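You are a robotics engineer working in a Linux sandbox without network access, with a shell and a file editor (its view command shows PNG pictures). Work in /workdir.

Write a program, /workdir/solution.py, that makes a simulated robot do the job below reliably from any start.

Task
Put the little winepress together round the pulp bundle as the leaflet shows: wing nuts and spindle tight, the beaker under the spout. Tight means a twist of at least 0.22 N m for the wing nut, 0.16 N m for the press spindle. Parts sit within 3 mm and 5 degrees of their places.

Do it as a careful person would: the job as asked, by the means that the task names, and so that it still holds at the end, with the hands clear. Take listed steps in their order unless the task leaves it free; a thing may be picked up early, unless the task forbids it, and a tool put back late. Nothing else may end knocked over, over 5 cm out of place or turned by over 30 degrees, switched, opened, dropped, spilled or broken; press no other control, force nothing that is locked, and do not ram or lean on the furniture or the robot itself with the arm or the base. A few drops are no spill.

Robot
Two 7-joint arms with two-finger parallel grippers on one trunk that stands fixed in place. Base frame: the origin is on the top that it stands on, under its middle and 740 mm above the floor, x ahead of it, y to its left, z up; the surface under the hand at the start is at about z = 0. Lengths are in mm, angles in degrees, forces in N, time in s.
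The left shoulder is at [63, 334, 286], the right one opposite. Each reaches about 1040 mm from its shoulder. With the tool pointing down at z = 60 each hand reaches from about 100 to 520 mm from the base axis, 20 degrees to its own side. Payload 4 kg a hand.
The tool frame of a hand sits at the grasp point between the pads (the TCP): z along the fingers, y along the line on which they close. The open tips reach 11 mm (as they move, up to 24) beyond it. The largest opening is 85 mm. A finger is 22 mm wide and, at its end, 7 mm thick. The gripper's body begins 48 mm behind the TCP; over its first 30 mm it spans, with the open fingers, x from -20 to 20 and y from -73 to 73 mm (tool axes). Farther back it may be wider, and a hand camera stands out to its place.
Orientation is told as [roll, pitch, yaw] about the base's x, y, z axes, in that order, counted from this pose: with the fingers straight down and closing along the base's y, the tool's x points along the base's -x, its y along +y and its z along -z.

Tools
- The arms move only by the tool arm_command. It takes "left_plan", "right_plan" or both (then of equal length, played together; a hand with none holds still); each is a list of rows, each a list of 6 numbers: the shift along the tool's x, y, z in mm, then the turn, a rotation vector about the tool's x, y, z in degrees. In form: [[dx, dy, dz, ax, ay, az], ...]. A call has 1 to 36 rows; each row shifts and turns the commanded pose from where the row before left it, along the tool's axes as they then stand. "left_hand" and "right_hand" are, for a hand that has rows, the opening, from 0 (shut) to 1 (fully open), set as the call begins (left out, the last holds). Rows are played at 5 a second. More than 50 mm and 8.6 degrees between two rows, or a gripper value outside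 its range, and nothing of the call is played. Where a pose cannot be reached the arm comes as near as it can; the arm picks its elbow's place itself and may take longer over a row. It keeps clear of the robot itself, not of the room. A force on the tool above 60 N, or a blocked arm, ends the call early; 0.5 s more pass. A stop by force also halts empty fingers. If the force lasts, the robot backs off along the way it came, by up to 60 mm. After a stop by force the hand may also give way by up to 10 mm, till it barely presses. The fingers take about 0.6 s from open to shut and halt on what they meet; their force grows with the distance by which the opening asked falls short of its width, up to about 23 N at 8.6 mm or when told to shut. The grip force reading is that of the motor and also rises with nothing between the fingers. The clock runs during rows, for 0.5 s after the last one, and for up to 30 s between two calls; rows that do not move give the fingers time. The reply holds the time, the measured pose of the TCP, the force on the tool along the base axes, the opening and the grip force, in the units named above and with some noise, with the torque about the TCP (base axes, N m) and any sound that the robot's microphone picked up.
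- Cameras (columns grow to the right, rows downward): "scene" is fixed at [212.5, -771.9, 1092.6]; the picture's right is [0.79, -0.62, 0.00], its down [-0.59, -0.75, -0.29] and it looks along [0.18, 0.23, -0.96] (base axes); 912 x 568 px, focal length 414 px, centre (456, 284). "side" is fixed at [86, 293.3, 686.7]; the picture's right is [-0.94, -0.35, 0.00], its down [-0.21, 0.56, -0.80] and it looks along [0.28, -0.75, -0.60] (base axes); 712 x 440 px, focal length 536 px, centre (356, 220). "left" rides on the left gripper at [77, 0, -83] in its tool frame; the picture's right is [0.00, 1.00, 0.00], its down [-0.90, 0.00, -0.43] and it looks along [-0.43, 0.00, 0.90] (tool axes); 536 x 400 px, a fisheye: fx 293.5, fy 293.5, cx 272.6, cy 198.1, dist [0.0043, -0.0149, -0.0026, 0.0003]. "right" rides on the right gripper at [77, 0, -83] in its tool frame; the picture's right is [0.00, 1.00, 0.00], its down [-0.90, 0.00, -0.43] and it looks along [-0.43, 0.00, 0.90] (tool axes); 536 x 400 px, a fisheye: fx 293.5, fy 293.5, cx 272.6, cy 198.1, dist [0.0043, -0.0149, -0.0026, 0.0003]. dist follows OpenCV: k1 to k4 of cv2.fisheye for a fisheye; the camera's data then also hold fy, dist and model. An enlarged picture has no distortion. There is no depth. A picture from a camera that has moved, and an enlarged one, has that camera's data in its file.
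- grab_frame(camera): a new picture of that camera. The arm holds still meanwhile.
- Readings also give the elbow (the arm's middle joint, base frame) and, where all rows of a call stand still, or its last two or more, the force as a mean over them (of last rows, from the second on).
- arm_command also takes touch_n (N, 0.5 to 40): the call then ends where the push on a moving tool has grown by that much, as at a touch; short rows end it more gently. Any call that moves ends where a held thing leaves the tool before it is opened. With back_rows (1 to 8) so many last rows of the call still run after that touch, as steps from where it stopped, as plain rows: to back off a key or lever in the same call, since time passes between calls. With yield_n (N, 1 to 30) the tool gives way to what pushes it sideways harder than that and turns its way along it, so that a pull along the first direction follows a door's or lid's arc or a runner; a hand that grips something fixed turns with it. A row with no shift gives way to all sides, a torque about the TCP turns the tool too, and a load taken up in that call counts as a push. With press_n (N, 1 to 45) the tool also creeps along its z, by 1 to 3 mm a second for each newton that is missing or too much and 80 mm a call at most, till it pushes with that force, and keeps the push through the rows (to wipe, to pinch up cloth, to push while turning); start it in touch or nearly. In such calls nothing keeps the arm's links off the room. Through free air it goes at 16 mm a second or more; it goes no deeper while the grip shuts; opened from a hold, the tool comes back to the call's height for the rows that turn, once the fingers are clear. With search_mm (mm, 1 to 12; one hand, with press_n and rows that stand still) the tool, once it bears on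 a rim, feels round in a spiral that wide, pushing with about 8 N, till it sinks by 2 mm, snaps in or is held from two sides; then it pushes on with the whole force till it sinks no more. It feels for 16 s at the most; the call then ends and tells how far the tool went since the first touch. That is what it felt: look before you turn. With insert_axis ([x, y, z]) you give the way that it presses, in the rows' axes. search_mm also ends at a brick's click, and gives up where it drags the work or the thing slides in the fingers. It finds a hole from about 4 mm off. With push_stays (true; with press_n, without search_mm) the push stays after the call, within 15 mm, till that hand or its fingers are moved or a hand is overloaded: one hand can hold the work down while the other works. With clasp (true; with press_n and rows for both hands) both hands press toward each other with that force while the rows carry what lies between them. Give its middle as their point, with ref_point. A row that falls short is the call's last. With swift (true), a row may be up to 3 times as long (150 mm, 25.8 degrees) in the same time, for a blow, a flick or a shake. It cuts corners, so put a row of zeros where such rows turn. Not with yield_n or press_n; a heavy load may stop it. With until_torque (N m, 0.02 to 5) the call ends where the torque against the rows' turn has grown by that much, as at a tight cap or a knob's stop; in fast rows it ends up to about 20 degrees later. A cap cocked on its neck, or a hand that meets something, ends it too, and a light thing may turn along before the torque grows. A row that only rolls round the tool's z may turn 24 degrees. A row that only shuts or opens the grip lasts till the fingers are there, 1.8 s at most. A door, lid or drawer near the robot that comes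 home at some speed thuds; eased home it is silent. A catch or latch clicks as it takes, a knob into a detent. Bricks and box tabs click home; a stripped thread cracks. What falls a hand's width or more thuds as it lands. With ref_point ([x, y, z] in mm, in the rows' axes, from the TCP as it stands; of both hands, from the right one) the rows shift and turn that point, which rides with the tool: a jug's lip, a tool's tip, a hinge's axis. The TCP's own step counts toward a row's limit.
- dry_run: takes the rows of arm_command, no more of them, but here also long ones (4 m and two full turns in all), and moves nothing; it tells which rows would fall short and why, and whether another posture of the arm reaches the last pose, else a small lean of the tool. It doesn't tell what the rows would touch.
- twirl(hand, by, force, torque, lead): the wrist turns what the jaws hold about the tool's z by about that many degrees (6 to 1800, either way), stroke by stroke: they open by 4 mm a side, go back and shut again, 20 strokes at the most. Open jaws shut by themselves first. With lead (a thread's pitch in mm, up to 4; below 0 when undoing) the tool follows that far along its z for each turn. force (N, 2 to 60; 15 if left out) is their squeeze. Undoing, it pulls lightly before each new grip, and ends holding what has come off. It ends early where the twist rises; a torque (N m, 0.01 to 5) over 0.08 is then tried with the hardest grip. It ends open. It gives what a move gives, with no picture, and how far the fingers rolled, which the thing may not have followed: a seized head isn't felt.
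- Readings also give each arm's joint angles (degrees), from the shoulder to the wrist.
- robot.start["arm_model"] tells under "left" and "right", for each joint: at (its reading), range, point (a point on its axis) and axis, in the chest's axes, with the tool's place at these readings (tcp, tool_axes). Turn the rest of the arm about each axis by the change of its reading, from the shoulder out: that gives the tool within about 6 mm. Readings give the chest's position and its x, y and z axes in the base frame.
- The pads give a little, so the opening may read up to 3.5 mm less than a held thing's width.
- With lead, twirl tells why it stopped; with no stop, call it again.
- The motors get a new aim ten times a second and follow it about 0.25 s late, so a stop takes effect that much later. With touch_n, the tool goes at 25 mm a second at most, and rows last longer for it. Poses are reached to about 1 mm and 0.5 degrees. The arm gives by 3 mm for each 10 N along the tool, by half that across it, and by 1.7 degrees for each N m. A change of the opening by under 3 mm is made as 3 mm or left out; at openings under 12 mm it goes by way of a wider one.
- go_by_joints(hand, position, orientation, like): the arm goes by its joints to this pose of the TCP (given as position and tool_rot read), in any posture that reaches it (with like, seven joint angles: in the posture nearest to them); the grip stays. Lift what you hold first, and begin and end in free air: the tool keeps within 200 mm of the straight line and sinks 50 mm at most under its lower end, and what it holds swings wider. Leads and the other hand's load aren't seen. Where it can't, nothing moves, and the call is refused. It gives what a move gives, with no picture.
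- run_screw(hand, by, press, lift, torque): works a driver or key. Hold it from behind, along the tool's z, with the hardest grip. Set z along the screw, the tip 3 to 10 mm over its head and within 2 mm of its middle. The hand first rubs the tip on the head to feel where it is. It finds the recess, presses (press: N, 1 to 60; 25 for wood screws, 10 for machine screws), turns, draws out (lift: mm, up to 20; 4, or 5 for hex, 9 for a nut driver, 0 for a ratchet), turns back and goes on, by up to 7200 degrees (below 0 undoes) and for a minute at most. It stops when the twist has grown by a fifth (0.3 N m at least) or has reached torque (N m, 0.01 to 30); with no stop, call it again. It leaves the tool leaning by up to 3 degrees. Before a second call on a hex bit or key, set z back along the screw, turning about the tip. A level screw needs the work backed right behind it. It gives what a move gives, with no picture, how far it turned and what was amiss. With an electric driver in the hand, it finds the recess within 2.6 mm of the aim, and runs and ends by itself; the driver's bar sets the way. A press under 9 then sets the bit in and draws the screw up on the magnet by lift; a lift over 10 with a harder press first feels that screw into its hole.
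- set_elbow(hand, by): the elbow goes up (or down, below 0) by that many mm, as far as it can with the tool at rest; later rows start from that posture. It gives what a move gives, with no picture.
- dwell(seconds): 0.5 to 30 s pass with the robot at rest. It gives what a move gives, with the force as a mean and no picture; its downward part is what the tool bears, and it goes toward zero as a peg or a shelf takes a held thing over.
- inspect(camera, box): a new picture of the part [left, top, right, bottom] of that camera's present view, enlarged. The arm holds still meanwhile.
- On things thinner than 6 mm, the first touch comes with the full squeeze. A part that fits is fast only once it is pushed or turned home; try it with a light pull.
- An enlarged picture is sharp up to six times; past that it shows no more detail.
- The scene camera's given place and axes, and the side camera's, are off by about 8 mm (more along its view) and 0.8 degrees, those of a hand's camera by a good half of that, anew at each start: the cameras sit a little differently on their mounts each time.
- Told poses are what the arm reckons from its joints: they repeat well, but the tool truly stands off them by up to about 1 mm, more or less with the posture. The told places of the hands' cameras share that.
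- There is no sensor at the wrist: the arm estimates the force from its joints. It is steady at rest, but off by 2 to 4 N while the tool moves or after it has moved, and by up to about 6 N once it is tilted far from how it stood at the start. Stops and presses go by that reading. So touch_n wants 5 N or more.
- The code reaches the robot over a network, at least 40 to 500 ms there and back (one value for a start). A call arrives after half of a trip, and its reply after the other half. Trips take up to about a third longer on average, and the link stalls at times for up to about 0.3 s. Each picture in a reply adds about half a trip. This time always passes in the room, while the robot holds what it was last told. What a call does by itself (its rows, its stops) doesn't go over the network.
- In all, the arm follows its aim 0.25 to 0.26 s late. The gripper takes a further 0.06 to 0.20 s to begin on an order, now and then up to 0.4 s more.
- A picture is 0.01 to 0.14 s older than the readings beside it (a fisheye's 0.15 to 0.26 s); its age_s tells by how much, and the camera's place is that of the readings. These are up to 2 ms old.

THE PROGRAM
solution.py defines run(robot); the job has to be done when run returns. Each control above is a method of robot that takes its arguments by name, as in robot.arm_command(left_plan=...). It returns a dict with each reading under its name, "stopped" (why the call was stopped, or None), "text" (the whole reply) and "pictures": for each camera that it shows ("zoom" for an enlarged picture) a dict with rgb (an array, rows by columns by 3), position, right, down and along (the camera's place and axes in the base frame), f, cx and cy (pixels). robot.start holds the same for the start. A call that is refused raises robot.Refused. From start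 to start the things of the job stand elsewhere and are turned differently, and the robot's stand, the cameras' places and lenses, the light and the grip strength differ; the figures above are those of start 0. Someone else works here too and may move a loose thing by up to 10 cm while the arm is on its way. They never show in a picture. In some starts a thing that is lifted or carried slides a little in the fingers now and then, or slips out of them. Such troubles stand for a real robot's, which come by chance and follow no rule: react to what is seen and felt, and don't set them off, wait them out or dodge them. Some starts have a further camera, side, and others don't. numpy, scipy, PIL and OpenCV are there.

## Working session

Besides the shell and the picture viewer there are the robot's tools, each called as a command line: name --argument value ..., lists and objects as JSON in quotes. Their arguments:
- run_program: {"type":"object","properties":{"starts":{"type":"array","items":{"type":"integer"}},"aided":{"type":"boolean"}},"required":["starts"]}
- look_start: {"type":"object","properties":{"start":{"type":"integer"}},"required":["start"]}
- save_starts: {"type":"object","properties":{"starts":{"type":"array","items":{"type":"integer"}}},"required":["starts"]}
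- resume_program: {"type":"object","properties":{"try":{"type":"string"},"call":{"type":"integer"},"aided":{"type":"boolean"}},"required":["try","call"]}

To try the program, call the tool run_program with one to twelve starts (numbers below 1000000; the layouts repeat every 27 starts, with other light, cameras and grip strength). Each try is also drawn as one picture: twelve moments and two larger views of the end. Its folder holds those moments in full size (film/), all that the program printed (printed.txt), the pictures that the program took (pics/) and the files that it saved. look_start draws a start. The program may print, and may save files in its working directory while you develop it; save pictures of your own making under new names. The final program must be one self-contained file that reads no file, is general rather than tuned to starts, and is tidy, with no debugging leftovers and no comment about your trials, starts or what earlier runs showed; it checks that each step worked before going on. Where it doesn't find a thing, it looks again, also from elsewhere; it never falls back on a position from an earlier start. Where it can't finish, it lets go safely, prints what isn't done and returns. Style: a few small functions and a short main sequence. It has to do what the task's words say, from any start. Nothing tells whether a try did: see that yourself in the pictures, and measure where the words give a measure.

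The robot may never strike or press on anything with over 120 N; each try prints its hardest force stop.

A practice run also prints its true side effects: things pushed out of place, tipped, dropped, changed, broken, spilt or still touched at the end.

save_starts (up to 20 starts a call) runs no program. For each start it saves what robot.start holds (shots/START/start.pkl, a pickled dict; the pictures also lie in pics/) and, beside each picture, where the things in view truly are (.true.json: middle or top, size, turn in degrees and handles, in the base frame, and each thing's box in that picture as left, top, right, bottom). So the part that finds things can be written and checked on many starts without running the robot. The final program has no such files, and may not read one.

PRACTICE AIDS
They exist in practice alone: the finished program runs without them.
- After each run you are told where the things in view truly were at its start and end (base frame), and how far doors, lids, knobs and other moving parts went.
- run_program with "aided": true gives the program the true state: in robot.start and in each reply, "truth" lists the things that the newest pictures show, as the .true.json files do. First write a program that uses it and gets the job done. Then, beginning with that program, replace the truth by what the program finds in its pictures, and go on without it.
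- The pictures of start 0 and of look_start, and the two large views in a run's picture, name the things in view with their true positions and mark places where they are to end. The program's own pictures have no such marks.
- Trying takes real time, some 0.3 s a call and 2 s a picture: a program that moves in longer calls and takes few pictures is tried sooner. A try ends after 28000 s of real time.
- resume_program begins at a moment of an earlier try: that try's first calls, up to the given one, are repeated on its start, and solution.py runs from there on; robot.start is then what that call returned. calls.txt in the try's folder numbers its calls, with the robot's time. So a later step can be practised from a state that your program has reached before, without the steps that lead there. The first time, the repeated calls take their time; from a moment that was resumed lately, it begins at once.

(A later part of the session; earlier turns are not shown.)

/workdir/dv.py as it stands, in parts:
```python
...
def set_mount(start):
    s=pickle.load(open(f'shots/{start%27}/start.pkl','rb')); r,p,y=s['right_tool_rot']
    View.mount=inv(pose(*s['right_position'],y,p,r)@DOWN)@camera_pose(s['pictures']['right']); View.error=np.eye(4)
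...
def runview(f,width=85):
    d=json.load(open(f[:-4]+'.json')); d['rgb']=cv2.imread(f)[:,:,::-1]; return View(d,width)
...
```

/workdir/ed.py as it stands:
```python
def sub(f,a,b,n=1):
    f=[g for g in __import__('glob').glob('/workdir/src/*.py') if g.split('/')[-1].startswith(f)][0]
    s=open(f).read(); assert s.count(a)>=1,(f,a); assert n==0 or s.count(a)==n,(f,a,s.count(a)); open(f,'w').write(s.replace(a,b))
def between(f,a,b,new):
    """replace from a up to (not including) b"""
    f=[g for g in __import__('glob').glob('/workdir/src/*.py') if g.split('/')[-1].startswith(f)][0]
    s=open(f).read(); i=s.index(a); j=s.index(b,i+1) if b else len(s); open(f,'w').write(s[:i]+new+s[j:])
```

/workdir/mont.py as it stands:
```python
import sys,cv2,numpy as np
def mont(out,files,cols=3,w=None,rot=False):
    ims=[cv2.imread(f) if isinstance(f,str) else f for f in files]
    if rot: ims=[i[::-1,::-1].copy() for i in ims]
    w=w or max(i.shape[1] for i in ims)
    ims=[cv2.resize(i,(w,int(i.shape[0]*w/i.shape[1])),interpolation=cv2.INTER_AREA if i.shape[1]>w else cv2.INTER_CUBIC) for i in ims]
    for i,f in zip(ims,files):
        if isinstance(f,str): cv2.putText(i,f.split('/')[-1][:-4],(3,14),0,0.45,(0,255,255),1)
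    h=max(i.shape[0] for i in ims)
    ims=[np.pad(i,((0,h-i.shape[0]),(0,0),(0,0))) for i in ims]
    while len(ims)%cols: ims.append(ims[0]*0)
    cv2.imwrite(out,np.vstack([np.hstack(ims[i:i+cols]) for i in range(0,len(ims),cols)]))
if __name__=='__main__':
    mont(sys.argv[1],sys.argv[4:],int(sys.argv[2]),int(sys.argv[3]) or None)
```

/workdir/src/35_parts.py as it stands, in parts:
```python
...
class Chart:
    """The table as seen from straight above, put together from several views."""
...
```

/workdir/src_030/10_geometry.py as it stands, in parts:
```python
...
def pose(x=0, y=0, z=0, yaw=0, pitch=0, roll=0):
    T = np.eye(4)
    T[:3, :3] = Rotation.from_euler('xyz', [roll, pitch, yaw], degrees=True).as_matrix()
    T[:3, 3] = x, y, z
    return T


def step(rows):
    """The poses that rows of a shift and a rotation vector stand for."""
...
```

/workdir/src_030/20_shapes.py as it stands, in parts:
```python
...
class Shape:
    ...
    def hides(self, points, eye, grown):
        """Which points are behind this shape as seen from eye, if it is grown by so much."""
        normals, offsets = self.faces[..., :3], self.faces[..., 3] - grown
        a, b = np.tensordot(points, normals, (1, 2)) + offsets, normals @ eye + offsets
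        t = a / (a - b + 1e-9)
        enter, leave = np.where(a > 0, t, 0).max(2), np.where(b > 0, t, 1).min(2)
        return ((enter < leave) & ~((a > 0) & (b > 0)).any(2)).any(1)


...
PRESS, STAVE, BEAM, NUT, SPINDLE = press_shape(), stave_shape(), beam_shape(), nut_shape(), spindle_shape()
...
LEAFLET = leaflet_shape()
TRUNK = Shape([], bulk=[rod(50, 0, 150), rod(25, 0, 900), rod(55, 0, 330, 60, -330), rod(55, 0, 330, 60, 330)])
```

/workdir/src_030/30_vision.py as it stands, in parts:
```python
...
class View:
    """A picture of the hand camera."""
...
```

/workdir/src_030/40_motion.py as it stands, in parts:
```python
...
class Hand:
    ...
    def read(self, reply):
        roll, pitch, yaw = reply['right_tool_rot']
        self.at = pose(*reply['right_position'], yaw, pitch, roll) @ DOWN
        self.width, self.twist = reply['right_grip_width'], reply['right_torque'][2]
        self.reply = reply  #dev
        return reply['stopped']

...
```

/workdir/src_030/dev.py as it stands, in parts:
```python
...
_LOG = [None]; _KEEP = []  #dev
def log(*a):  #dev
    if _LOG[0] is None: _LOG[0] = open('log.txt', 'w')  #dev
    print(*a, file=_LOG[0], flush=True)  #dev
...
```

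run_program --starts '[59,60,61,62,63,64,65,66]'

```text
start 59: the program ran to its end; ended at 1547 s after 785 calls; force stops 0; side effects: none; picture: runs/031_start59/film.png
truly, at the start (base frame, mm): winepress base middle [365.0, -497.0, 101.0], turned -92.0 degrees; oak stave middle [224.0, -158.0, 52.0], turned -96.0 degrees; oak stave middle [219.0, -210.0, 52.0], turned -96.0 degrees; oak stave middle [214.0, -262.0, 52.0], turned -96.0 degrees; oak stave middle [272.0, -163.0, 52.0], turned -96.0 degrees; oak stave middle [267.0, -214.0, 52.0], turned -96.0 degrees; oak stave middle [262.0, -266.0, 52.0], turned -96.0 degrees; oak stave middle [320.0, -167.0, 52.0], turned -96.0 degrees; oak stave middle [315.0, -219.0, 52.0], turned -96.0 degrees; oak stave middle [310.0, -271.0, 52.0], turned -96.0 degrees; tied pulp bundle middle [105.0, -679.0, 28.0], turned 152.0 degrees; steel hoop middle [451.0, -198.0, 10.0], turned -168.0 degrees; wooden follower middle [165.0, -929.0, 22.0], turned 180.0 degrees; crossbeam middle [573.0, -727.0, 9.0], turned -12.0 degrees; juice beaker middle [142.0, -460.0, 19.0], turned 123.0 degrees; wing nut middle [571.0, -619.0, 10.0], turned -138.0 degrees
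truly, at the end (base frame, mm): winepress base middle [346.0, -525.0, 101.0], turned -95.0 degrees; oak stave middle [348.0, -474.0, 105.0], turned -155.0 degrees; oak stave middle [340.0, -576.0, 105.0], turned 145.0 degrees; oak stave middle [388.0, -470.0, 105.0], turned 165.0 degrees; oak stave middle [416.0, -569.0, 105.0], turned 45.0 degrees; oak stave middle [316.0, -543.0, 105.0], turned 105.0 degrees; oak stave middle [422.0, -493.0, 105.0], turned 125.0 degrees; oak stave middle [379.0, -587.0, 105.0], turned 5.0 degrees; oak stave middle [319.0, -503.0, 105.0], turned 65.0 degrees; oak stave middle [433.0, -532.0, 105.0], turned 85.0 degrees; tied pulp bundle middle [374.0, -527.0, 106.0], turned 133.0 degrees; steel hoop middle [374.0, -527.0, 146.0], turned 175.0 degrees; wooden follower middle [374.0, -528.0, 136.0], turned 160.0 degrees; crossbeam middle [374.0, -528.0, 181.0], turned -95.0 degrees; juice beaker middle [142.0, -460.0, 19.0], turned 123.0 degrees; wing nut middle [384.0, -403.0, 201.0], turned 131.0 degrees
Stopped: the spindle does not show on the press. Not done: tightening the spindle, beaker

start 60: the program ran to its end; ended at 1562 s after 700 calls; force stops 0; side effects: none; picture: runs/031_start60/film.png
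truly, at the start (base frame, mm): winepress base middle [344.0, -451.0, 101.0], turned -86.0 degrees; oak stave middle [172.0, -143.0, 52.0], turned -91.0 degrees; oak stave middle [170.0, -195.0, 52.0], turned -91.0 degrees; oak stave middle [169.0, -247.0, 52.0], turned -91.0 degrees; oak stave middle [220.0, -144.0, 52.0], turned -91.0 degrees; oak stave middle [218.0, -196.0, 52.0], turned -91.0 degrees; oak stave middle [217.0, -248.0, 52.0], turned -91.0 degrees; oak stave middle [268.0, -145.0, 52.0], turned -91.0 degrees; oak stave middle [266.0, -197.0, 52.0], turned -91.0 degrees; oak stave middle [265.0, -249.0, 52.0], turned -91.0 degrees; tied pulp bundle middle [24.0, -693.0, 28.0], turned -123.0 degrees; steel hoop middle [396.0, -171.0, 10.0], turned 78.0 degrees; wooden follower middle [196.0, -852.0, 22.0], turned 177.0 degrees; crossbeam middle [533.0, -661.0, 9.0], turned -92.0 degrees; juice beaker middle [68.0, -541.0, 19.0], turned 5.0 degrees; wing nut middle [400.0, -752.0, 10.0], turned 168.0 degrees
truly, at the end (base frame, mm): winepress base middle [343.0, -450.0, 101.0], turned -85.0 degrees; oak stave middle [413.0, -406.0, 105.0], turned 135.0 degrees; oak stave middle [345.0, -502.0, 105.0], turned 155.0 degrees; oak stave middle [313.0, -433.0, 105.0], turned 75.0 degrees; oak stave middle [418.0, -483.0, 105.0], turned 54.0 degrees; oak stave middle [316.0, -473.0, 105.0], turned 115.0 degrees; oak stave middle [430.0, -443.0, 105.0], turned 94.0 degrees; oak stave middle [385.0, -506.0, 105.0], turned -166.0 degrees; oak stave middle [376.0, -390.0, 105.0], turned -5.0 degrees; oak stave middle [337.0, -400.0, 105.0], turned -145.0 degrees; tied pulp bundle middle [372.0, -447.0, 106.0], turned -118.0 degrees; steel hoop middle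 [370.0, -447.0, 146.0], turned 44.0 degrees; wooden follower middle [371.0, -447.0, 136.0], turned 167.0 degrees; crossbeam middle [371.0, -448.0, 181.0], turned -85.0 degrees; juice beaker middle [256.0, -456.0, 23.0], turned -26.0 degrees; wing nut middle [380.0, -573.0, 201.0], turned 115.0 degrees
The winepress is together.

start 61: the program ran to its end; ended at 1155 s after 799 calls; force stops 0; side effects: none; picture: runs/031_start61/film.png
truly, at the start (base frame, mm): winepress base middle [349.0, -487.0, 101.0], turned -87.0 degrees; oak stave middle [192.0, -154.0, 52.0], turned -100.0 degrees; oak stave middle [183.0, -206.0, 52.0], turned -100.0 degrees; oak stave middle [174.0, -257.0, 52.0], turned -100.0 degrees; oak stave middle [239.0, -163.0, 52.0], turned -100.0 degrees; oak stave middle [230.0, -214.0, 52.0], turned -100.0 degrees; oak stave middle [221.0, -265.0, 52.0], turned -100.0 degrees; oak stave middle [286.0, -171.0, 52.0], turned -100.0 degrees; oak stave middle [277.0, -222.0, 52.0], turned -100.0 degrees; oak stave middle [268.0, -274.0, 52.0], turned -100.0 degrees; tied pulp bundle middle [97.0, -772.0, 28.0], turned 72.0 degrees; steel hoop middle [457.0, -152.0, 10.0], turned 0.0 degrees; wooden follower middle [150.0, -921.0, 22.0], turned 24.0 degrees; crossbeam middle [506.0, -822.0, 9.0], turned -92.0 degrees; juice beaker middle [145.0, -632.0, 19.0], turned 35.0 degrees; wing nut middle [355.0, -693.0, 10.0], turned 30.0 degrees
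truly, at the end (base frame, mm): winepress base middle [345.0, -490.0, 101.0], turned -84.0 degrees; oak stave middle [337.0, -438.0, 105.0], turned -144.0 degrees; oak stave middle [388.0, -544.0, 105.0], turned -164.0 degrees; oak stave middle [376.0, -427.0, 105.0], turned 176.0 degrees; oak stave middle [314.0, -472.0, 105.0], turned 76.0 degrees; oak stave middle [347.0, -541.0, 105.0], turned 156.0 degrees; oak stave middle [413.0, -444.0, 105.0], turned 136.0 degrees; oak stave middle [421.0, -520.0, 105.0], turned 56.0 degrees; oak stave middle [431.0, -480.0, 105.0], turned 97.0 degrees; oak stave middle [318.0, -513.0, 105.0], turned 115.0 degrees; tied pulp bundle middle [372.0, -488.0, 106.0], turned 18.0 degrees; steel hoop middle [373.0, -487.0, 146.0], turned 165.0 degrees; wooden follower middle [371.0, -489.0, 136.0], turned 48.0 degrees; crossbeam middle [357.0, -487.0, 170.0], turned 90.0 degrees; juice beaker middle [145.0, -632.0, 19.0], turned 35.0 degrees; wing nut middle [355.0, -693.0, 10.0], turned 30.0 degrees
Stopped: the beam is not to be seen. Not done: crossbeam, wing nuts, tightening the wing nuts, spindle, tightening the spindle, beaker

start 62: the program ran to its end; ended at 1786 s after 764 calls; force stops 0; side effects: none; picture: runs/031_start62/film.png
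truly, at the start (base frame, mm): winepress base middle [317.0, -362.0, 101.0], turned 101.0 degrees; oak stave middle [159.0, -42.0, 52.0], turned -95.0 degrees; oak stave middle [155.0, -94.0, 52.0], turned -95.0 degrees; oak stave middle [150.0, -146.0, 52.0], turned -95.0 degrees; oak stave middle [207.0, -46.0, 52.0], turned -95.0 degrees; oak stave middle [203.0, -98.0, 52.0], turned -95.0 degrees; oak stave middle [198.0, -150.0, 52.0], turned -95.0 degrees; oak stave middle [255.0, -51.0, 52.0], turned -95.0 degrees; oak stave middle [250.0, -102.0, 52.0], turned -95.0 degrees; oak stave middle [246.0, -154.0, 52.0], turned -95.0 degrees; tied pulp bundle middle [77.0, -455.0, 28.0], turned 86.0 degrees; steel hoop middle [370.0, -85.0, 10.0], turned -89.0 degrees; wooden follower middle [155.0, -775.0, 22.0], turned -86.0 degrees; crossbeam middle [399.0, -686.0, 9.0], turned -89.0 degrees; juice beaker middle [92.0, -234.0, 19.0], turned 29.0 degrees; wing nut middle [572.0, -557.0, 10.0], turned 119.0 degrees
truly, at the end (base frame, mm): winepress base middle [316.0, -362.0, 101.0], turned 101.0 degrees; oak stave middle [238.0, -338.0, 105.0], turned -119.0 degrees; oak stave middle [329.0, -412.0, 105.0], turned -139.0 degrees; oak stave middle [252.0, -414.0, 105.0], turned 141.0 degrees; oak stave middle [291.0, -427.0, 105.0], turned -179.0 degrees; oak stave middle [348.0, -376.0, 105.0], turned -99.0 degrees; oak stave middle [309.0, -311.0, 105.0], turned 161.0 degrees; oak stave middle [268.0, -312.0, 105.0], turned -159.0 degrees; oak stave middle [231.0, -379.0, 105.0], turned 101.0 degrees; oak stave middle [340.0, -337.0, 105.0], turned 121.0 degrees; tied pulp bundle middle [288.0, -368.0, 106.0], turned 156.0 degrees; steel hoop middle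 [290.0, -367.0, 146.0], turned -93.0 degrees; wooden follower middle [289.0, -367.0, 136.0], turned -106.0 degrees; crossbeam middle [290.0, -368.0, 181.0], turned -79.0 degrees; juice beaker middle [92.0, -234.0, 19.0], turned 29.0 degrees; wing nut middle [265.0, -245.0, 201.0], turned -178.0 degrees
Stopped: the beaker lies where it cannot be gripped. Not done: beaker

start 63: the program ran to its end; ended at 1592 s after 722 calls; force stops 0; side effects: none; picture: runs/031_start63/film.png
truly, at the start (base frame, mm): winepress base middle [344.0, -376.0, 101.0], turned -95.0 degrees; oak stave middle [171.0, 13.0, 52.0], turned -112.0 degrees; oak stave middle [152.0, -35.0, 52.0], turned -112.0 degrees; oak stave middle [132.0, -83.0, 52.0], turned -112.0 degrees; oak stave middle [216.0, -5.0, 52.0], turned -112.0 degrees; oak stave middle [196.0, -54.0, 52.0], turned -112.0 degrees; oak stave middle [176.0, -102.0, 52.0], turned -112.0 degrees; oak stave middle [260.0, -24.0, 52.0], turned -112.0 degrees; oak stave middle [240.0, -72.0, 52.0], turned -112.0 degrees; oak stave middle [220.0, -120.0, 52.0], turned -112.0 degrees; tied pulp bundle middle [65.0, -572.0, 28.0], turned 159.0 degrees; steel hoop middle [390.0, -107.0, 10.0], turned -101.0 degrees; wooden follower middle [215.0, -762.0, 22.0], turned -82.0 degrees; crossbeam middle [516.0, -652.0, 9.0], turned -1.0 degrees; juice beaker middle [137.0, -441.0, 19.0], turned -42.0 degrees; wing nut middle [549.0, -532.0, 10.0], turned 151.0 degrees
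truly, at the end (base frame, mm): winepress base middle [346.0, -378.0, 101.0], turned -95.0 degrees; oak stave middle [378.0, -440.0, 105.0], turned -176.0 degrees; oak stave middle [415.0, -423.0, 105.0], turned -137.0 degrees; oak stave middle [348.0, -327.0, 105.0], turned -156.0 degrees; oak stave middle [432.0, -386.0, 105.0], turned 84.0 degrees; oak stave middle [315.0, -396.0, 105.0], turned 104.0 degrees; oak stave middle [339.0, -429.0, 105.0], turned 145.0 degrees; oak stave middle [389.0, -323.0, 105.0], turned 164.0 degrees; oak stave middle [319.0, -355.0, 105.0], turned -116.0 degrees; oak stave middle [422.0, -347.0, 105.0], turned 124.0 degrees; tied pulp bundle middle [373.0, -381.0, 106.0], turned -147.0 degrees; steel hoop middle [373.0, -382.0, 146.0], turned 71.0 degrees; wooden follower middle [373.0, -379.0, 136.0], turned -67.0 degrees; crossbeam middle [374.0, -380.0, 181.0], turned -95.0 degrees; juice beaker middle [256.0, -369.0, 23.0], turned -111.0 degrees; wing nut middle [361.0, -505.0, 201.0], turned 110.0 degrees
The winepress is together.

start 64: the program ran to its end; ended at 1380 s after 615 calls; force stops 0; side effects: none; picture: runs/031_start64/film.png
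truly, at the start (base frame, mm): winepress base middle [313.0, -460.0, 101.0], turned -90.0 degrees; oak stave middle [124.0, -128.0, 52.0], turned -90.0 degrees; oak stave middle [124.0, -180.0, 52.0], turned -90.0 degrees; oak stave middle [124.0, -232.0, 52.0], turned -90.0 degrees; oak stave middle [172.0, -129.0, 52.0], turned -90.0 degrees; oak stave middle [172.0, -181.0, 52.0], turned -90.0 degrees; oak stave middle [172.0, -233.0, 52.0], turned -90.0 degrees; oak stave middle [220.0, -129.0, 52.0], turned -90.0 degrees; oak stave middle [220.0, -181.0, 52.0], turned -90.0 degrees; oak stave middle [220.0, -233.0, 52.0], turned -90.0 degrees; tied pulp bundle middle [254.0, -736.0, 33.0], turned -86.0 degrees; steel hoop middle [372.0, -197.0, 10.0], turned -57.0 degrees; wooden follower middle [14.0, -789.0, 22.0], turned 8.0 degrees; crossbeam middle [523.0, -698.0, 9.0], turned -90.0 degrees; juice beaker middle [145.0, -432.0, 19.0], turned -75.0 degrees; wing nut middle [108.0, -568.0, 10.0], turned -45.0 degrees
truly, at the end (base frame, mm): winepress base middle [312.0, -459.0, 101.0], turned -90.0 degrees; oak stave middle [283.0, -480.0, 105.0], turned 110.0 degrees; oak stave middle [349.0, -518.0, 105.0], turned -169.0 degrees; oak stave middle [385.0, -421.0, 105.0], turned 130.0 degrees; oak stave middle [385.0, -497.0, 105.0], turned -129.0 degrees; oak stave middle [309.0, -511.0, 105.0], turned 150.0 degrees; oak stave middle [350.0, -401.0, 105.0], turned 169.0 degrees; oak stave middle [283.0, -439.0, 105.0], turned 71.0 degrees; oak stave middle [309.0, -408.0, 105.0], turned -150.0 degrees; oak stave middle [399.0, -460.0, 105.0], turned 90.0 degrees; tied pulp bundle middle [339.0, -461.0, 106.0], turned -161.0 degrees; steel hoop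 middle [339.0, -460.0, 146.0], turned 30.0 degrees; wooden follower middle [340.0, -460.0, 136.0], turned -7.0 degrees; crossbeam middle [339.0, -460.0, 181.0], turned -90.0 degrees; juice beaker middle [223.0, -458.0, 23.0], turned -124.0 degrees; wing nut middle [339.0, -334.0, 201.0], turned -29.0 degrees
The winepress is together.

start 65: the program ran to its end; ended at 76 s after 60 calls; force stops 0; side effects: none; picture: runs/031_start65/film.png
truly, at the start (base frame, mm): winepress base middle [296.0, -442.0, 101.0], turned -93.0 degrees; oak stave middle [169.0, -112.0, 52.0], turned -96.0 degrees; oak stave middle [164.0, -164.0, 52.0], turned -96.0 degrees; oak stave middle [159.0, -216.0, 52.0], turned -96.0 degrees; oak stave middle [217.0, -117.0, 52.0], turned -96.0 degrees; oak stave middle [212.0, -169.0, 52.0], turned -96.0 degrees; oak stave middle [207.0, -220.0, 52.0], turned -96.0 degrees; oak stave middle [265.0, -122.0, 52.0], turned -96.0 degrees; oak stave middle [259.0, -173.0, 52.0], turned -96.0 degrees; oak stave middle [254.0, -225.0, 52.0], turned -96.0 degrees; tied pulp bundle middle [271.0, -736.0, 34.0], turned -80.0 degrees; steel hoop middle [389.0, -197.0, 10.0], turned -94.0 degrees; wooden follower middle [586.0, -654.0, 22.0], turned 18.0 degrees; crossbeam middle [388.0, -769.0, 9.0], turned -88.0 degrees; juice beaker middle [135.0, -743.0, 19.0], turned -130.0 degrees; wing nut middle [236.0, -891.0, 10.0], turned -97.0 degrees
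truly, at the end (base frame, mm): winepress base middle [296.0, -442.0, 101.0], turned -93.0 degrees; oak stave middle [169.0, -112.0, 52.0], turned -96.0 degrees; oak stave middle [164.0, -164.0, 52.0], turned -96.0 degrees; oak stave middle [159.0, -216.0, 52.0], turned -96.0 degrees; oak stave middle [217.0, -117.0, 52.0], turned -96.0 degrees; oak stave middle [212.0, -169.0, 52.0], turned -96.0 degrees; oak stave middle [207.0, -220.0, 52.0], turned -96.0 degrees; oak stave middle [265.0, -122.0, 52.0], turned -96.0 degrees; oak stave middle [259.0, -173.0, 52.0], turned -96.0 degrees; oak stave middle [254.0, -225.0, 52.0], turned -96.0 degrees; tied pulp bundle middle [271.0, -736.0, 34.0], turned -80.0 degrees; steel hoop middle [389.0, -197.0, 10.0], turned -94.0 degrees; wooden follower middle [586.0, -654.0, 22.0], turned 18.0 degrees; crossbeam middle [388.0, -769.0, 9.0], turned -88.0 degrees; juice beaker middle [135.0, -743.0, 19.0], turned -130.0 degrees; wing nut middle [236.0, -891.0, 10.0], turned -97.0 degrees
Stopped: the rack is not to be seen. Not done: finding the parts, bundle, staves, hoop, follower, crossbeam, wing nuts, tightening the wing nuts, spindle, tightening the spindle, beaker

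start 66: the program ran to its end; ended at 1568 s after 871 calls; force stops 0; side effects: none; picture: runs/031_start66/film.png
truly, at the start (base frame, mm): winepress base middle [333.0, -469.0, 101.0], turned -88.0 degrees; oak stave middle [186.0, -156.0, 52.0], turned -91.0 degrees; oak stave middle [185.0, -208.0, 52.0], turned -91.0 degrees; oak stave middle [185.0, -260.0, 52.0], turned -91.0 degrees; oak stave middle [234.0, -156.0, 52.0], turned -91.0 degrees; oak stave middle [233.0, -208.0, 52.0], turned -91.0 degrees; oak stave middle [233.0, -260.0, 52.0], turned -91.0 degrees; oak stave middle [282.0, -157.0, 52.0], turned -91.0 degrees; oak stave middle [281.0, -209.0, 52.0], turned -91.0 degrees; oak stave middle [281.0, -261.0, 52.0], turned -91.0 degrees; tied pulp bundle middle [116.0, -568.0, 28.0], turned -178.0 degrees; steel hoop middle [411.0, -192.0, 10.0], turned -111.0 degrees; wooden follower middle [198.0, -890.0, 22.0], turned 139.0 degrees; crossbeam middle [502.0, -790.0, 9.0], turned -115.0 degrees; juice beaker middle [382.0, -736.0, 19.0], turned 78.0 degrees; wing nut middle [579.0, -447.0, 10.0], turned -136.0 degrees
truly, at the end (base frame, mm): winepress base middle [333.0, -469.0, 101.0], turned -88.0 degrees; oak stave middle [305.0, -490.0, 105.0], turned 112.0 degrees; oak stave middle [404.0, -428.0, 105.0], turned 132.0 degrees; oak stave middle [368.0, -409.0, 105.0], turned 172.0 degrees; oak stave middle [420.0, -466.0, 105.0], turned 93.0 degrees; oak stave middle [333.0, -521.0, 105.0], turned 151.0 degrees; oak stave middle [372.0, -526.0, 105.0], turned -168.0 degrees; oak stave middle [303.0, -450.0, 105.0], turned 72.0 degrees; oak stave middle [407.0, -505.0, 105.0], turned 52.0 degrees; oak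 stave middle [329.0, -417.0, 105.0], turned 32.0 degrees; tied pulp bundle middle [360.0, -467.0, 106.0], turned -175.0 degrees; steel hoop middle [361.0, -469.0, 146.0], turned -121.0 degrees; wooden follower middle [360.0, -469.0, 136.0], turned 157.0 degrees; crossbeam middle [361.0, -469.0, 181.0], turned -88.0 degrees; juice beaker middle [246.0, -470.0, 23.0], turned 44.0 degrees; wing nut middle [356.0, -343.0, 201.0], turned -17.0 degrees
The winepress is together.
```

```bash
cd /workdir; python3 an.py 031 | cut -c1-480
```

```text
031_start59 
  bundle0@198: L0.14 SEARCH found[116 -776 -3 0 0 0] L0.31 L0.33 {left the tool; the commanded pose is now the measu} SEARCH found[116 -777 -2 -1 0 0] <the bundle has slipped out@143> L0.29 L0.29 H0.32 H0.28 put0.7 L0.27 off [2.7 0.1 1.1] 0.9 NUDGE L0.29 off [0.4 0.2 0.6] 0.6
  hoop0@575: L0.57 L0.57 H0.54 H0.53 put-0.1 L0.56 off [2.8 3. 0. ] 0.2 NUDGE L0.57 off [-0.2 -1. 0.1] 0.6
  follower0@624: L0.62 L0.63 H0.56 H0.55 put-0.2 L0.53 off [-0.2 -2.3 0.2] 0.2 NUDGE L0.55 off [-0.1 -0.6 0.2] 0.2
  beam0@655: L0.67 L0.67 H0.59 H0.53 [0.4 0.0 3.9 0.3 -0.2 0.1] put-1.0 L0.57 off [0.2 -0. -0.7] 0.7
  nut0@766: stop L0.52 L0.54 H0.49 H0.51 put-1.8 stop L0.43 L0.52 {left the tool; the commanded pose is now the measu} SEARCH found[167 -944 0 0 0 144] <the nut has slipped out@723> L0.55 L0.56 H0.51 H0.53 put-0.2 L0.47 off [-0.9 -0.3 0.2] 0.3
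  nut1@939: stop L0.51 L0.54 H0.48 H0.49 put-1.1 stop L0.49 L0.49 {left the tool; the commanded pose is now the measu} SEARCH found[156 -938 10 90 5 149] <the nut has slipped out@832> stop L0.51 L0.45 H0.41 {heard: thud } <stopped in row 5 (right hand): the held thing left the tool;@865> SEARCH found[166 -937 0 0 0 133] L0.55 L0.56 H0.52 H0.49 put3.9 FEEL(it sank and bears agai) put-0.7 L0.49 off [0.8 -1.3 0.1] 0.7
  spindle0@1380: L0.33 L0.35 H0.26 [1.0 1.4 3.5 0.9 -6.2 -1.2] H0.33 [1.5 0.6 -2.3 0.6 -5.1 0.0] put18.3 FEEL(it sank and bears agai) put-25.6 {left the tool; the commanded pose is now the measu} SEARCH {heard: thud} found[24 -729 68 178 7 10] <the spindle has slipped out@1296> stop L0.44 L0.44 H0.35 H0.36 put4.4 L0.35 L0.37 H0.39 H0.37 put0.0 L0.43 off [1.8 -0.3 -1.7] 3.7
  END: L0.4 str12 pr0.67 L0.05 L0.07 <UP the spindle does not show on the press@1543>
031_start60 
  bundle0@171: L0.06 SEARCH found[18 -636 -1 1 1 0] L0.33 L0.35 H0.26 H0.28 put-0.5 L0.29 off [-2. 3.4 0.1] 0.6 NUDGE L0.31 off [1.3 1.3 0.6] 0.6
  stave0@214: L0.56 L0.63 H0.64 H0.49 P0.45[0.2, 2.5, 0.0] put0.4 L0.48 off [-0.5 -1.2 1.1] 1.2
  stave1@258: L0.58 L0.6 H0.55 H0.54 P0.41[-1.3, -2.9, 0.0] put-0.4 L0.51 off [0.8 -0.4 -0. ] 0.6
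  stave2@300: L0.62 L0.63 H0.65 H0.5 P0.45[1.3, 2.4, 0.1] put0.0 L0.49 off [-0.3 -0. 0.4] 0.9
  hoop0@628: L0.55 L0.55 H0.54 H0.51 put-0.2 L0.54 off [1.6 3.5 0. ] 0.2 NUDGE L0.56 off [-1.6 -5.4 0.2] 0.3 NUDGE L0.54 off [-3.9 2. 0.2] 0.6 NUDGE L0.56 off [-1.6 1.6 -0.4] 0.2
  follower0@682: L0.63 L0.63 H0.57 H0.55 put-0.9 L0.53 off [2.1 1.5 0.2] 0.2 NUDGE L0.5 P0.25[0.1, 0.4, 0.1] off [-0.1 1.1 0.3] 0.1
  beam0@726: L0.65 L0.62 H0.6 H0.54 put14.3 FEEL(it sank and bears agai) put-1.5 L0.56 off [-0.7 1.3 -0.4] 0.3
  nut0@844: stop L0.54 L0.55 H0.5 H0.52 put-3.2 stop L0.49 L0.49 H0.44 H0.56 put-2.5 L0.52 L0.52 H0.54 H0.52 P0.34[0.4, -2.5, 0.1] put3.8 FEEL(it sank and bears agai) put-0.8 L0.46 off [-1.6 -0.7 0.2] 0.1
  spindle0@1304: stop L0.34 L0.4 H0.41 H0.43 put-2.5 L0.37 L0.4 H0.33 H0.35 P0.35[0.0, 3.6, 0.4] put1.9 L0.44 off [-1. 0.8 0.2] 1.8
  tightspindle0@1466: L0.41 str12 pr0.51 L0.48 P0.49[-0.7, -4.2, -0.2] off [1.6 -0.2 0.6] 2.0
  beaker0@1557: L0.48 L0.48 H0.41 H0.5 put-0.3 L0.51 off [4. -2.2 0.5] 0.5 NUDGE L0.52 off [1.5 2.3 0.7] 0.8 NUDGE L0.51 off [2.4 0.9 1.5] 0.7 NUDGE L0.52 off [1.6 1.1 0.6] 0.6
031_start61 
  bundle0@109: L0.3 L0.32 H0.31 H0.26 put2.5 L0.28 off [-5.3 2.7 1.1] 1.8 NUDGE L0.28 off [-0.3 -1.3 -0. ] 1.5
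  hoop0@514: L0.58 L0.58 H0.47 {left the tool; the commanded pose is now the measu} <stopped in row 4 (right hand): the held thing left the tool;@423> SEARCH found[431 -140 -2 0 0 0] L0.58 L0.58 H0.49 H0.54 put-6.6 L0.62 off [2.9 -1.9 0.1] 0.1 NUDGE L0.62 off [4.8 1.4 0.2] 0.1 NUDGE L0.63 off [-0.5 -4.1 0.2] 0.1 NUDGE L0.63 off [2.6 1.1 0.4] 0.1
  END: L0.66 L0.66 <the fingers missed the beam@561> L0.05 SEARCH found[602 -798 -1 0 -1 88] L0.61 L0.63 H0.58 H0.53 put28.7 FEEL(it sank and bears agai) put14.8 H0.55 [-0.1 -0.0 13.8 0.1 8.7 0.0] {left the tool; the commanded pose is now the measu} <the beam does not go into its place@623> SEARCH L0.56 L0.54 {left the tool; the commanded pose is now the measu} SEARCH <the beam is not to be seen@731> L0.3 SEARCH <the beam is not to be seen@787> L0.35 SEARCH <the beam is not t
031_start62 
  bundle0@132: L0.27 L0.27 H0.27 H0.27 put0.5 L0.28 off [1.4 2.2 1.4] 0.8 NUDGE L0.29 off [0.2 0.3 1.2] 0.8
  stave6@408: L0.59 L0.59 H0.53 H0.54 P0.34[-2.7, 0.8, -0.0] put0.0 L0.54 off [0.5 -0.3 -0.6] 1.0
  hoop0@537: L0.52 L0.52 H0.49 H0.5 put-2.1 L0.5 off [2.4 2. -0.1] 0.1 NUDGE L0.51 off [1.3 0.1 -0.2] 0.0
  follower0@593: L0.57 L0.57 H0.48 H0.47 put-0.2 L0.51 off [2. -1.8 -0.3] 0.3 NUDGE L0.49 off [0.1 0.5 -0.4] 0.3
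  nut1@766: stop L0.48 L0.48 H0.45 H0.49 put-0.4 L0.53 L0.53 H0.43 H0.42 P0.46[-1.4, 2.7, -0.2] put-0.5 L0.46 off [0.3 -0.4 -0.9] 1.6
  tightnut1@1073: L0.45 str12 pr0.41 L0.43 P0.38[0.1, 2.7, 0.3] off [0.3 0.5 -0.2] 0.9
  spindle0@1125: L0.33 L0.32 H0.33 H0.37 P0.35[0.8, -3.2, -0.0] put2.2 L0.36 P0.37[0.5, -0.2, -0.2] off [0.6 -1.3 1.6] 2.2
  END: SEARCH found[92 -234 0 -1 0 0] <the beaker lies where it cannot be gripped@1340> SEARCH found[92 -234 0 -1 0 0] <the beaker lies where it cannot be gripped@1388> SEARCH found[92 -234 0 -1 0 0] <the beaker lies where it cannot be gripped@1437> SEARCH found[92 -233 0 -1 0 0] <the beaker lies where it cannot be gripped@1485> SEARCH found[92 -234 0 -1 0 0] <the beaker lies where it cannot be gripped@1533> SEARCH found[92 -234 0 -1 0 0] <the beaker lies where it cannot be g
031_start63 
  bundle0@196: L0.28 L0.28 <the fingers missed the bundle@105> L0.08 SEARCH found[51 -502 -2 0 0 0] L0.28 L0.29 H0.31 H0.29 put0.4 L0.3 off [-2.2 -2.3 -0.5] 0.6 NUDGE L0.3 off [-0.4 -0.2 -1.2] 0.7
  hoop0@657: L0.59 L0.59 {left the tool; the commanded pose is now the measu} SEARCH found[394 -110 -1 0 0 0] <the hoop has slipped out@604> L0.55 L0.55 H0.51 H0.57 put-3.2 L0.61 off [0.9 -0.9 0.3] 0.1
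  beam0@739: L0.65 L0.64 H0.58 H0.51 put29.5 FEEL(it sank and bears agai) put-0.6 L0.55 off [1.1 1.2 -0.6] 0.4
  nut0@819: stop L0.47 L0.47 H0.52 H0.54 put-0.7 L0.51 L0.52 H0.49 H0.42 put4.2 FEEL(it sank and bears agai) put0.0 L0.47 off [0.8 0.2 0.1] 1.1
  nut1@899: stop L0.5 L0.5 H0.47 H0.5 put-0.5 L0.52 L0.53 H0.49 H0.38 put4.4 FEEL(it sank and bears agai) put0.3 L0.49 off [-0.3 0. 0. ] 0.3
  tightspindle0@1522: L0.33 str3 pr-0.02 str11 pr0.19 str12 pr0.6 L0.47 P0.42[1.6, 2.5, -0.1] off [1.1 -3.1 0.4] 2.3
  beaker0@1586: L0.47 L0.47 H0.34 H0.4 put-0.2 L0.49 off [-3. 1.5 0.1] 0.2 NUDGE L0.49 off [-1.3 0.3 0.1] 0.5
031_start64 
  bundle0@132: L0.29 L0.31 H0.25 H0.25 put0.2 L0.26 off [-3.4 0.5 0.6] 0.9 NUDGE L0.25 off [0.2 -1.2 0.8] 0.7
  stave0@216: L0.59 L0.59 H0.58 H0.39 put25.9 FEEL() put24.1 H0.4 put23.8 FEEL(it sank and bears agai) put8.5 L0.39 off [-1.4 -1.5 0.3] 1.0
  hoop0@595: L0.58 L0.59 H0.58 H0.45 put-6.9 L0.49 off [-2.2 -0.1 0.1] 0.2 NUDGE L0.51 off [-0.2 -0.6 0.2] 0.1
  follower0@649: L0.54 L0.54 H0.52 H0.5 put-0.7 L0.47 off [1.6 1. -0.2] 0.1 NUDGE L0.48 off [0.1 -0.6 0.6] 0.2
  nut0@748: stop L0.47 L0.48 H0.44 H0.55 put-1.4 L0.5 L0.49 H0.47 H0.4 P0.4[2.1, -2.7, -0.1] put-0.4 L0.45 off [-0. -0.2 -0.1] 0.2
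  nut1@823: stop L0.46 L0.47 H0.42 H0.53 put-1.4 L0.5 L0.5 H0.46 H0.46 put4.1 FEEL(it sank and bears agai) put-0.6 L0.45 off [-0.1 0.2 -0.1] 0.2
  beaker0@1375: L0.44 L0.44 H0.32 H0.39 put0.5 L0.46 off [-1.6 -4. 0.4] 0.3 NUDGE L0.46 off [-0.7 0.7 0.5] 0.5
031_start65 END: <UP the rack is not to be seen@67>
031_start66 
  bundle0@110: L0.31 L0.31 H0.27 H0.25 put0.9 L0.28 off [-0.2 -3.3 0.8] 0.9 NUDGE L0.3 off [-0. 1.1 1.1] 0.9
  hoop0@460: L0.61 L0.61 H0.53 H0.52 put-4.4 L0.61 off [2.8 -0.4 0.3] 0.2 NUDGE L0.61 off [0.2 -0.5 0.5] 0.3
  follower0@506: L0.59 L0.6 H0.54 H0.53 put-0.3 L0.46 off [-2.3 0.7 0.1] 0.1 NUDGE L0.52 off [-0.2 -0.6 0.4] 0.1
  beam0@540: L0.67 L0.67 H0.6 H0.55 put29.1 FEEL(it sank and bears agai) put-1.0 L0.58 off [0.6 0.1 -0.3] 0.8
  nut0@596: stop L0.47 L0.49 H0.51 H0.58 put-1.8 L0.54 L0.55 H0.48 H0.48 P0.37[0.1, -2.6, 0.4] put-0.5 L0.47 off [-0.9 0.2 0.2] 0.3
  nut1@694: stop L0.53 L0.54 H0.5 H0.48 put3.6 stop L0.41 L0.44 H0.43 H0.43 put-1.0 L0.51 L0.55 H0.48 H0.44 put5.0 FEEL(it sank and bears agai) put0.2 L0.45 off [1.2 -0.5 0.3] 0.7
  spindle0@1301: stop L0.33 L0.34 H0.37 H0.37 put3.5 L0.14 SEARCH found[320 -826 12 89 8 92] stop L0.22 SEARCH found[321 -827 11 89 8 92] stop L0.26 L0.28 <the fingers missed the spindle@1172> stop SEARCH found[320 -826 11 89 6 92] <the spindle lies where it cannot be gripped@1192> stop L0.26 L0.24 <the fingers missed the spindle@1223> stop L0.23 L0.22 <the fingers missed the spindle@1239> stop L0.23 L0.25 H0.38 [-1.2 -0.1 2.3 -0.2 -6.7 1.5] H0.44 put-0.4 L0.33 L0.33 H0.35 H0
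  beaker0@1565: L0.49 L0.5 H0.34 H0.47 put0.6 L0.51 off [-1.8 0.3 1.4] 0.5 NUDGE L0.52 off [-1.3 3.1 1.7] 1.0 NUDGE L0.49 off [1.4 3.1 2.2] 1.1 NUDGE L0.49 off [0.1 1.3 2.1] 1.0
```

```bash
cd /workdir; grep -v "^   t \|travel" runs/031_start65/log.txt | sed 's/ \+/ /g' | cut -c1-150 | tail -32; ls runs/031_start65/pics | head -40 | tr '\n' ' '
```

```text
 candidate base [ 327.3 -445.7 -9.1 -0.1 0.4 147.3] 0.32 0.22
 candidate base [ 327.4 -446. -9.1 -0.3 -0.6 -12.8] 0.33 0.23
 candidate base [ 327.3 -446.2 -8.8 -0.7 -0.1 26.4] 0.32 0.23
found base [ 327.2 -446.3 -9.2 0.6 -1. -93.2]
 candidate leaflet [ 502.8 -246.6 -0.8 -0.1 -0.4 3.2] 0.45 0.39
 candidate leaflet [ 502.8 -246.4 -1.1 -0.2 -0.6 3.1] 0.45 0.39
 candidate leaflet [ 500.6 -210.9 -0.2 -0.1 -0.1 3.2] 0.24 0.2
 candidate leaflet [ 504.4 -276.5 -0.1 -0.1 -0. 3.2] 0.23 0.19
found leaflet [ 502.8 -246.4 -1.1 -0.2 -0.6 3.1]
calibration fit 0.66 
 -> fit001
calibration fit 0.63 
 -> fit002
calibration fit 0.65 
 -> fit003
calibration fit 0.67 
 -> fit004
calibration fit 0.67 
 -> fit005
calibrated [-0.41, 0.33, -9.92, -0.28, 0.51, 0.09, -3.35, -5.14, -0.02, -0.01, -0.05, 0.15] 0.44
calibration fit 0.57 [ 1.9 0.7 -1.2 -0. -0. -0. ]
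 -> fit006
calibrated [-1.54, 1.49, -9.67, -0.09, 0.69, -0.23, -3.37, -5.14, -0.05, 0.01, -0.06, 0.52] 0.56
 candidate rack [ -90. -1030. 0. 0. 0. 0.] 0 0.0
 candidate rack [ -90. -1030. 0. 0. 0. 0.] 0 0.0
 candidate rack [ -90. -1030. 0. 0. 0. 0.] 0 0.0
 candidate rack [ -90. -1030. 0. 0. 0. 0.] 0 0.0
 candidate rack [ -90. -1030. 0. 0. 0. 0.] 0 0.0
 candidate rack [ -90. -1030. 0. 0. 0. 0.] 0 0.0
 candidate rack [ -90. -1030. 0. 0. 0. 0.] 0 0.0
 candidate rack [ -90. -1030. 0. 0. 0. 0.] 0 0.0
GAVE UP the rack is not to be seen
000_left.json 000_left.png 000_right.json 000_right.png 000_scene.json 000_scene.png 000_side.json 000_side.png 006_right.json 006_right.png 009_right.json 009_right.png 013_right.json 013_right.png 016_right.json 016_right.png 019_right.json 019_right.png 023_right.json 023_right.png 027_zoom.json 027_zoom.png 031_zoom.json 031_zoom.png 034_zoom.json 034_zoom.png 038_zoom.json 038_zoom.png 041_zoom.json 041_zoom.png 043_zoom.json 043_zoom.png 047_right.json 047_right.png 051_right.json 051_right.png 054_right.json 054_right.png 057_right.json 057_right.png 
```

```bash
cd /workdir; cat > t7.py <<'E'
exec(open('dv.py').read())
_LOG[0]=open('/dev/null','w')
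run='031_start65'; set_mount(65)
View.error=step([-1.54, 1.49, -9.67, -0.09, 0.69, -0.23])
views=[runview(f) for f in sorted(glob.glob(f'runs/{run}/pics/0[0-2]*_right.png'))[1:7]]
things=[(TRUNK,np.eye(4)),(PRESS,pose(323.5,-443.5,0,-93)),(LEAFLET,pose(502.8,-246.4,0,3.1))]
c=Chart(views,things)
print(c.table,c.top.sum(),np.isnan(c.layer(0)).sum())
im=np.clip(np.exp(c.layer(0)[...,2:])*128,0,255).astype(np.uint8)[...,::-1]
cv2.imwrite('my/m.png',np.hstack([im,np.dstack([c.top*255]*3).astype(np.uint8),cv2.resize(views[2].lens['rgb'][...,::-1],(620,464))]))
E
python3 t7.py
```

```text
[0. 0. 0.] 129920.0 0
```

View /workdir/my/m.png

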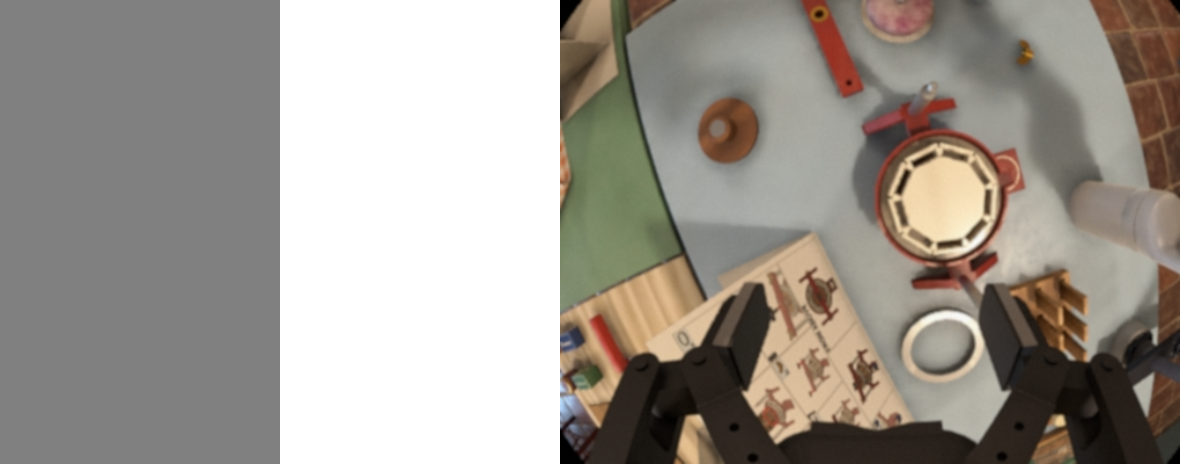

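```bash
cd /workdir; python3 - <<'E'
from ed import *
sub('20',"return ((enter < leave) & ~((a > 0) & (b > 0)).any(2)).any(1)","return ((enter < leave) & ~((a > 0) & (b > 0)).any(2) & (b > 0).any(1)).any(1)")
E
python3 t7.py; cat > seg.sh <<'E'
#!/bin/bash
# seg.sh run t0 t1 : log between sim times
awk -v a=$2 -v b=$3 '$1=="t"{t=$2} t>=a&&t<=b' runs/$1/log.txt | sed 's/ \+/ /g; s/\[ /[/g; s/J \[[^]]*\]//; s/np.float64//; s/the commanded pose.*//; s/(right hand)//; s/\(\.[0-9][0-9]\)[0-9]*/\1/g' | grep -v "candidate\|travel" | awk '/-> fit/{printf " %s",$2; next} {printf "\n%s",$0}' | cut -c1-${4:-220}; echo
E
chmod +x seg.sh; ./seg.sh 031_start61 596 625
```

```text
[5.2 5.1 5.1] 122039.0 0

 t 598.5 8 {'touch_n': 10} [600.9 -796.6 25.8 0. -5.4 -92.7] err [-0. -0.6 0.6 0. -0.2 0.1] F [-0.1, -0.2, 1.1] Tz 0.13 w 47.1  
 t 600.1 1 {'right_hand': 0.0} [601.1 -796.7 26.2 0. -5.4 -92.6] err [-0.1 -0.3 0.2 -0. -0.2 0. ] F [0.4, -0.1, 0.7] Tz 0.22 w 34.0  
 t 602.3 8 [601. -796.4 75.9 0. -5.4 -92.6] err [0.1 -0.5 0.5 -0. -0.2 0. ] F [-0.3, 0.1, -5.1] Tz 0.07 w 34.0  
hold beam 0.58 moved [-0.1 -0.2 0.6 0.3 0. -0. ] fit125
 t 610.0 33 [372.4 -487.8 243.9 0.3 -6. 91.6] err [0.3 1. 0.3 -0. -0.3 -0.1] F [-0.1, -0.8, -3.7] Tz 0.05 w 34.0  
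hold beam 0.53 moved [0. 0. 0.1 0.2 0.3 0.1] fit126
press 0.38 moved [-0.8 1.2 -0.7 0. 0. 0.1] fit127
 t 612.0 2 [375.5 -486.4 244.3 0.4 -5.5 91.6] err [-0.3 0.1 0.4 0.1 0.2 -0.1] F [0.3, -1.9, -4.4] Tz 0.13 w 34.0  
 t 613.7 7 {'touch_n': 8} [375.3 -486.7 228.1 0.4 -5.5 91.6] err [-3.3 0.7 -33.3 0.1 0.2 -0.1] F [0.3, 0.3, -1.6] Tz 0.13 w 34.0  stopped in row 4 : the force on the tool changed by as much as was asked; 
put short by [-3. -0.3 -28.6 0.1 0.5 0. ] 28.7
 t 620.5 1 {'press_n': 8, 'search_mm': 6, 'insert_axis': [0.09, -0.00, 0.99]} [373.3 -482.2 214.2 0.4 -1.6 91.7] err [-3.1 2.1 14.3 0.1 4.1 -0.2] F [-0.5, -0.3, -0.3] Tz 0.15 w 34.0  the right tool went since the first t
FEEL stopped in row 1 : it sank and bears again, or is held from two sides; 
put short by [-6.1 1.4 -14.3 0.1 4.4 -0. ] 14.8
 t 621.8 3 [374.2 -485. 234.4 1.1 -6.2 91.9] err [-0.7 1.4 10.4 -0.6 -0.5 -0.4] F [-2.3, 0.5, -30.9] Tz 0.14 w 34.0  
hold beam 0.55 moved [-0.1 -0. 13.8 0.1 8.7 0. ] fit128
press 0.39 moved [0.7 -0. 0.2 0. 0. -0.1] fit129
 t 623.9 3 [376.8 -494.4 266.5 -0.3 -13.2 91.5] err [-1.1 -1.7 -9.3 0.9 1.5 -0.1] F [1.0, 0.3, 0.1] Tz 0.03 w 0.0  stopped in row 2 : the held thing left the tool; 
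TROUBLE the beam does not go into its place
SEARCH beam
```

```bash
cd /workdir; grep -h -B12 "^STATE beam0\|<beam" runs/02[6-9]_*/log.txt runs/03*/log.txt >/dev/null; python3 - <<'E'
import glob,re
for d in sorted(glob.glob('/workdir/runs/02[7-9]_*')+glob.glob('/workdir/runs/03*')):
    try: L=open(d+'/log.txt').read().split('\n')
    except: continue
    on=False;out=[]
    for l in L:
        if l.startswith('STATE follower0'): on=True
        if l.startswith('STATE beam0'): break
        if on:
            l=re.sub(r'\s+',' ',l).replace('[ ','[')
            if l.startswith('hold beam'): h=l.split('moved')[1]; out.append('H'+h)
            if l.startswith('put'): out.append('put'+l.split('by')[1])
            if 'since the first touch' in l: out.append('went'+l.split('touch:')[1].split('|')[0])
    if out: print(d[-11:],' '.join(out[1:5])[:230])
E
```

```text
029_start52 H [-0.2 -0. 0.2 0.3 0.6 -0.1] put [0.1 0.7 -28.5 -0.1 0.3 0.1] 28.5 went [-3.1, 0.1, -30.1]  put [-2.6 0.1 1.7 0.2 -1.4 0. ] -1.7
030_start51 H [0.1 -0. -0.1 -0. 0.2 0. ] put [-3.3 -0.3 -29.5 0. 0.3 0.5] 29.7 went [-1.9, 0.4, -29.6]  put [-0.7 1.5 -0.1 -0.7 -0.8 0.4] 0.2
030_start53 H [0.4 0.1 -0.4 0. 0.2 0. ] put [-0.7 -0.2 1.6 -0.3 0.2 0.1] -1.6
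030_start54 H [0.5 -0. 3.8 0.2 -0.2 -0.1] put [1. 0.4 -29.3 -0.2 0.2 -0.1] 29.3 went [-0.1, 2.1, -30.0]  put [-1.1 0.1 0.5 0.1 -3.8 -0. ] -0.5
030_start55 H [0.1 0.1 -0.1 0. -0. -0. ] put [2.6 -0.8 -28.4 0.1 0.1 0.2] 28.5 went [-0.7, 6.1, -13.8]  put [-4.6 0.2 -15. 0.2 3.3 0.5] 14.5
030_start56 H [0.2 -0.1 -0.1 0.1 0.3 -0. ] put [-0.7 -0.4 1.2 0.1 0.1 -0. ] -1.2
030_start57 H [0.3 -0. -0.4 0.1 0.3 0. ] put [0.1 -0.2 1.2 -0.1 0.4 0.1] -1.2
030_start58 H [0.1 0. -0.1 -0.2 0.1 0. ] put [-0. -0.4 -28.6 0.3 0.1 0.3] 28.6 went [-1.1, 2.4, -30.0]  put [-1.9 0.7 1.4 0.4 -2. 0.1] -1.4
031_start59 H [0.4 0. 3.9 0.3 -0.2 0.1] put [-0. -0. 1. -0.1 -0. 0.1] -1.0
031_start60 H [0.3 0. -0.5 0. -0. 0. ] put [-2.2 -0. -14.1 -0.1 0. -0.1] 14.3 went [-1.7, -0.7, -15.7]  put [0.2 1.3 1.5 0.8 -2.9 0.2] -1.5
031_start61 H [0. 0. 0.1 0.2 0.3 0.1] put [-3. -0.3 -28.6 0.1 0.5 0. ] 28.7 went [-2.2, 4.6, -13.9]  put [-6.1 1.4 -14.3 0.1 4.4 -0. ] 14.8
031_start62 H [0.1 0. -0.2 -0. -0.2 0. ] put [-0.6 -0. 0.8 0.1 0.1 -0. ] -0.8
031_start63 H [0.2 -0. -0.2 0.2 -0.2 0. ] put [0. -0.3 -29.5 0. 0.1 -0.1] 29.5 went [0.0, 2.0, -30.0]  put [-1.6 -0.5 0.6 0.1 -1.6 0. ] -0.6
031_start64 H [0.2 -0. -0.3 0.1 0.1 -0. ] put [-0.3 -0.1 1. 0.1 0.2 0.3] -0.9
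031_start66 H [0.4 0.1 -0.6 -0.2 -0.4 0. ] put [0.4 -0.5 -29.1 0.1 0.1 -0.1] 29.1 went [-0.3, 2.2, -30.0]  put [-1.5 -0.6 1. -0.3 1.2 0.7] -1.0
```

```bash
cd /workdir; python3 - <<'E'
import cv2,numpy as np
ims=[cv2.imread(f'runs/031_start61/fit{n}.jpg') for n in (126,127)]
print(ims[0].shape)
cv2.imwrite('my/m.png',np.hstack([cv2.resize(i,None,fx=1.6,fy=1.6,interpolation=cv2.INTER_CUBIC) for i in ims]))
E
```

```text
(400, 536, 3)
```

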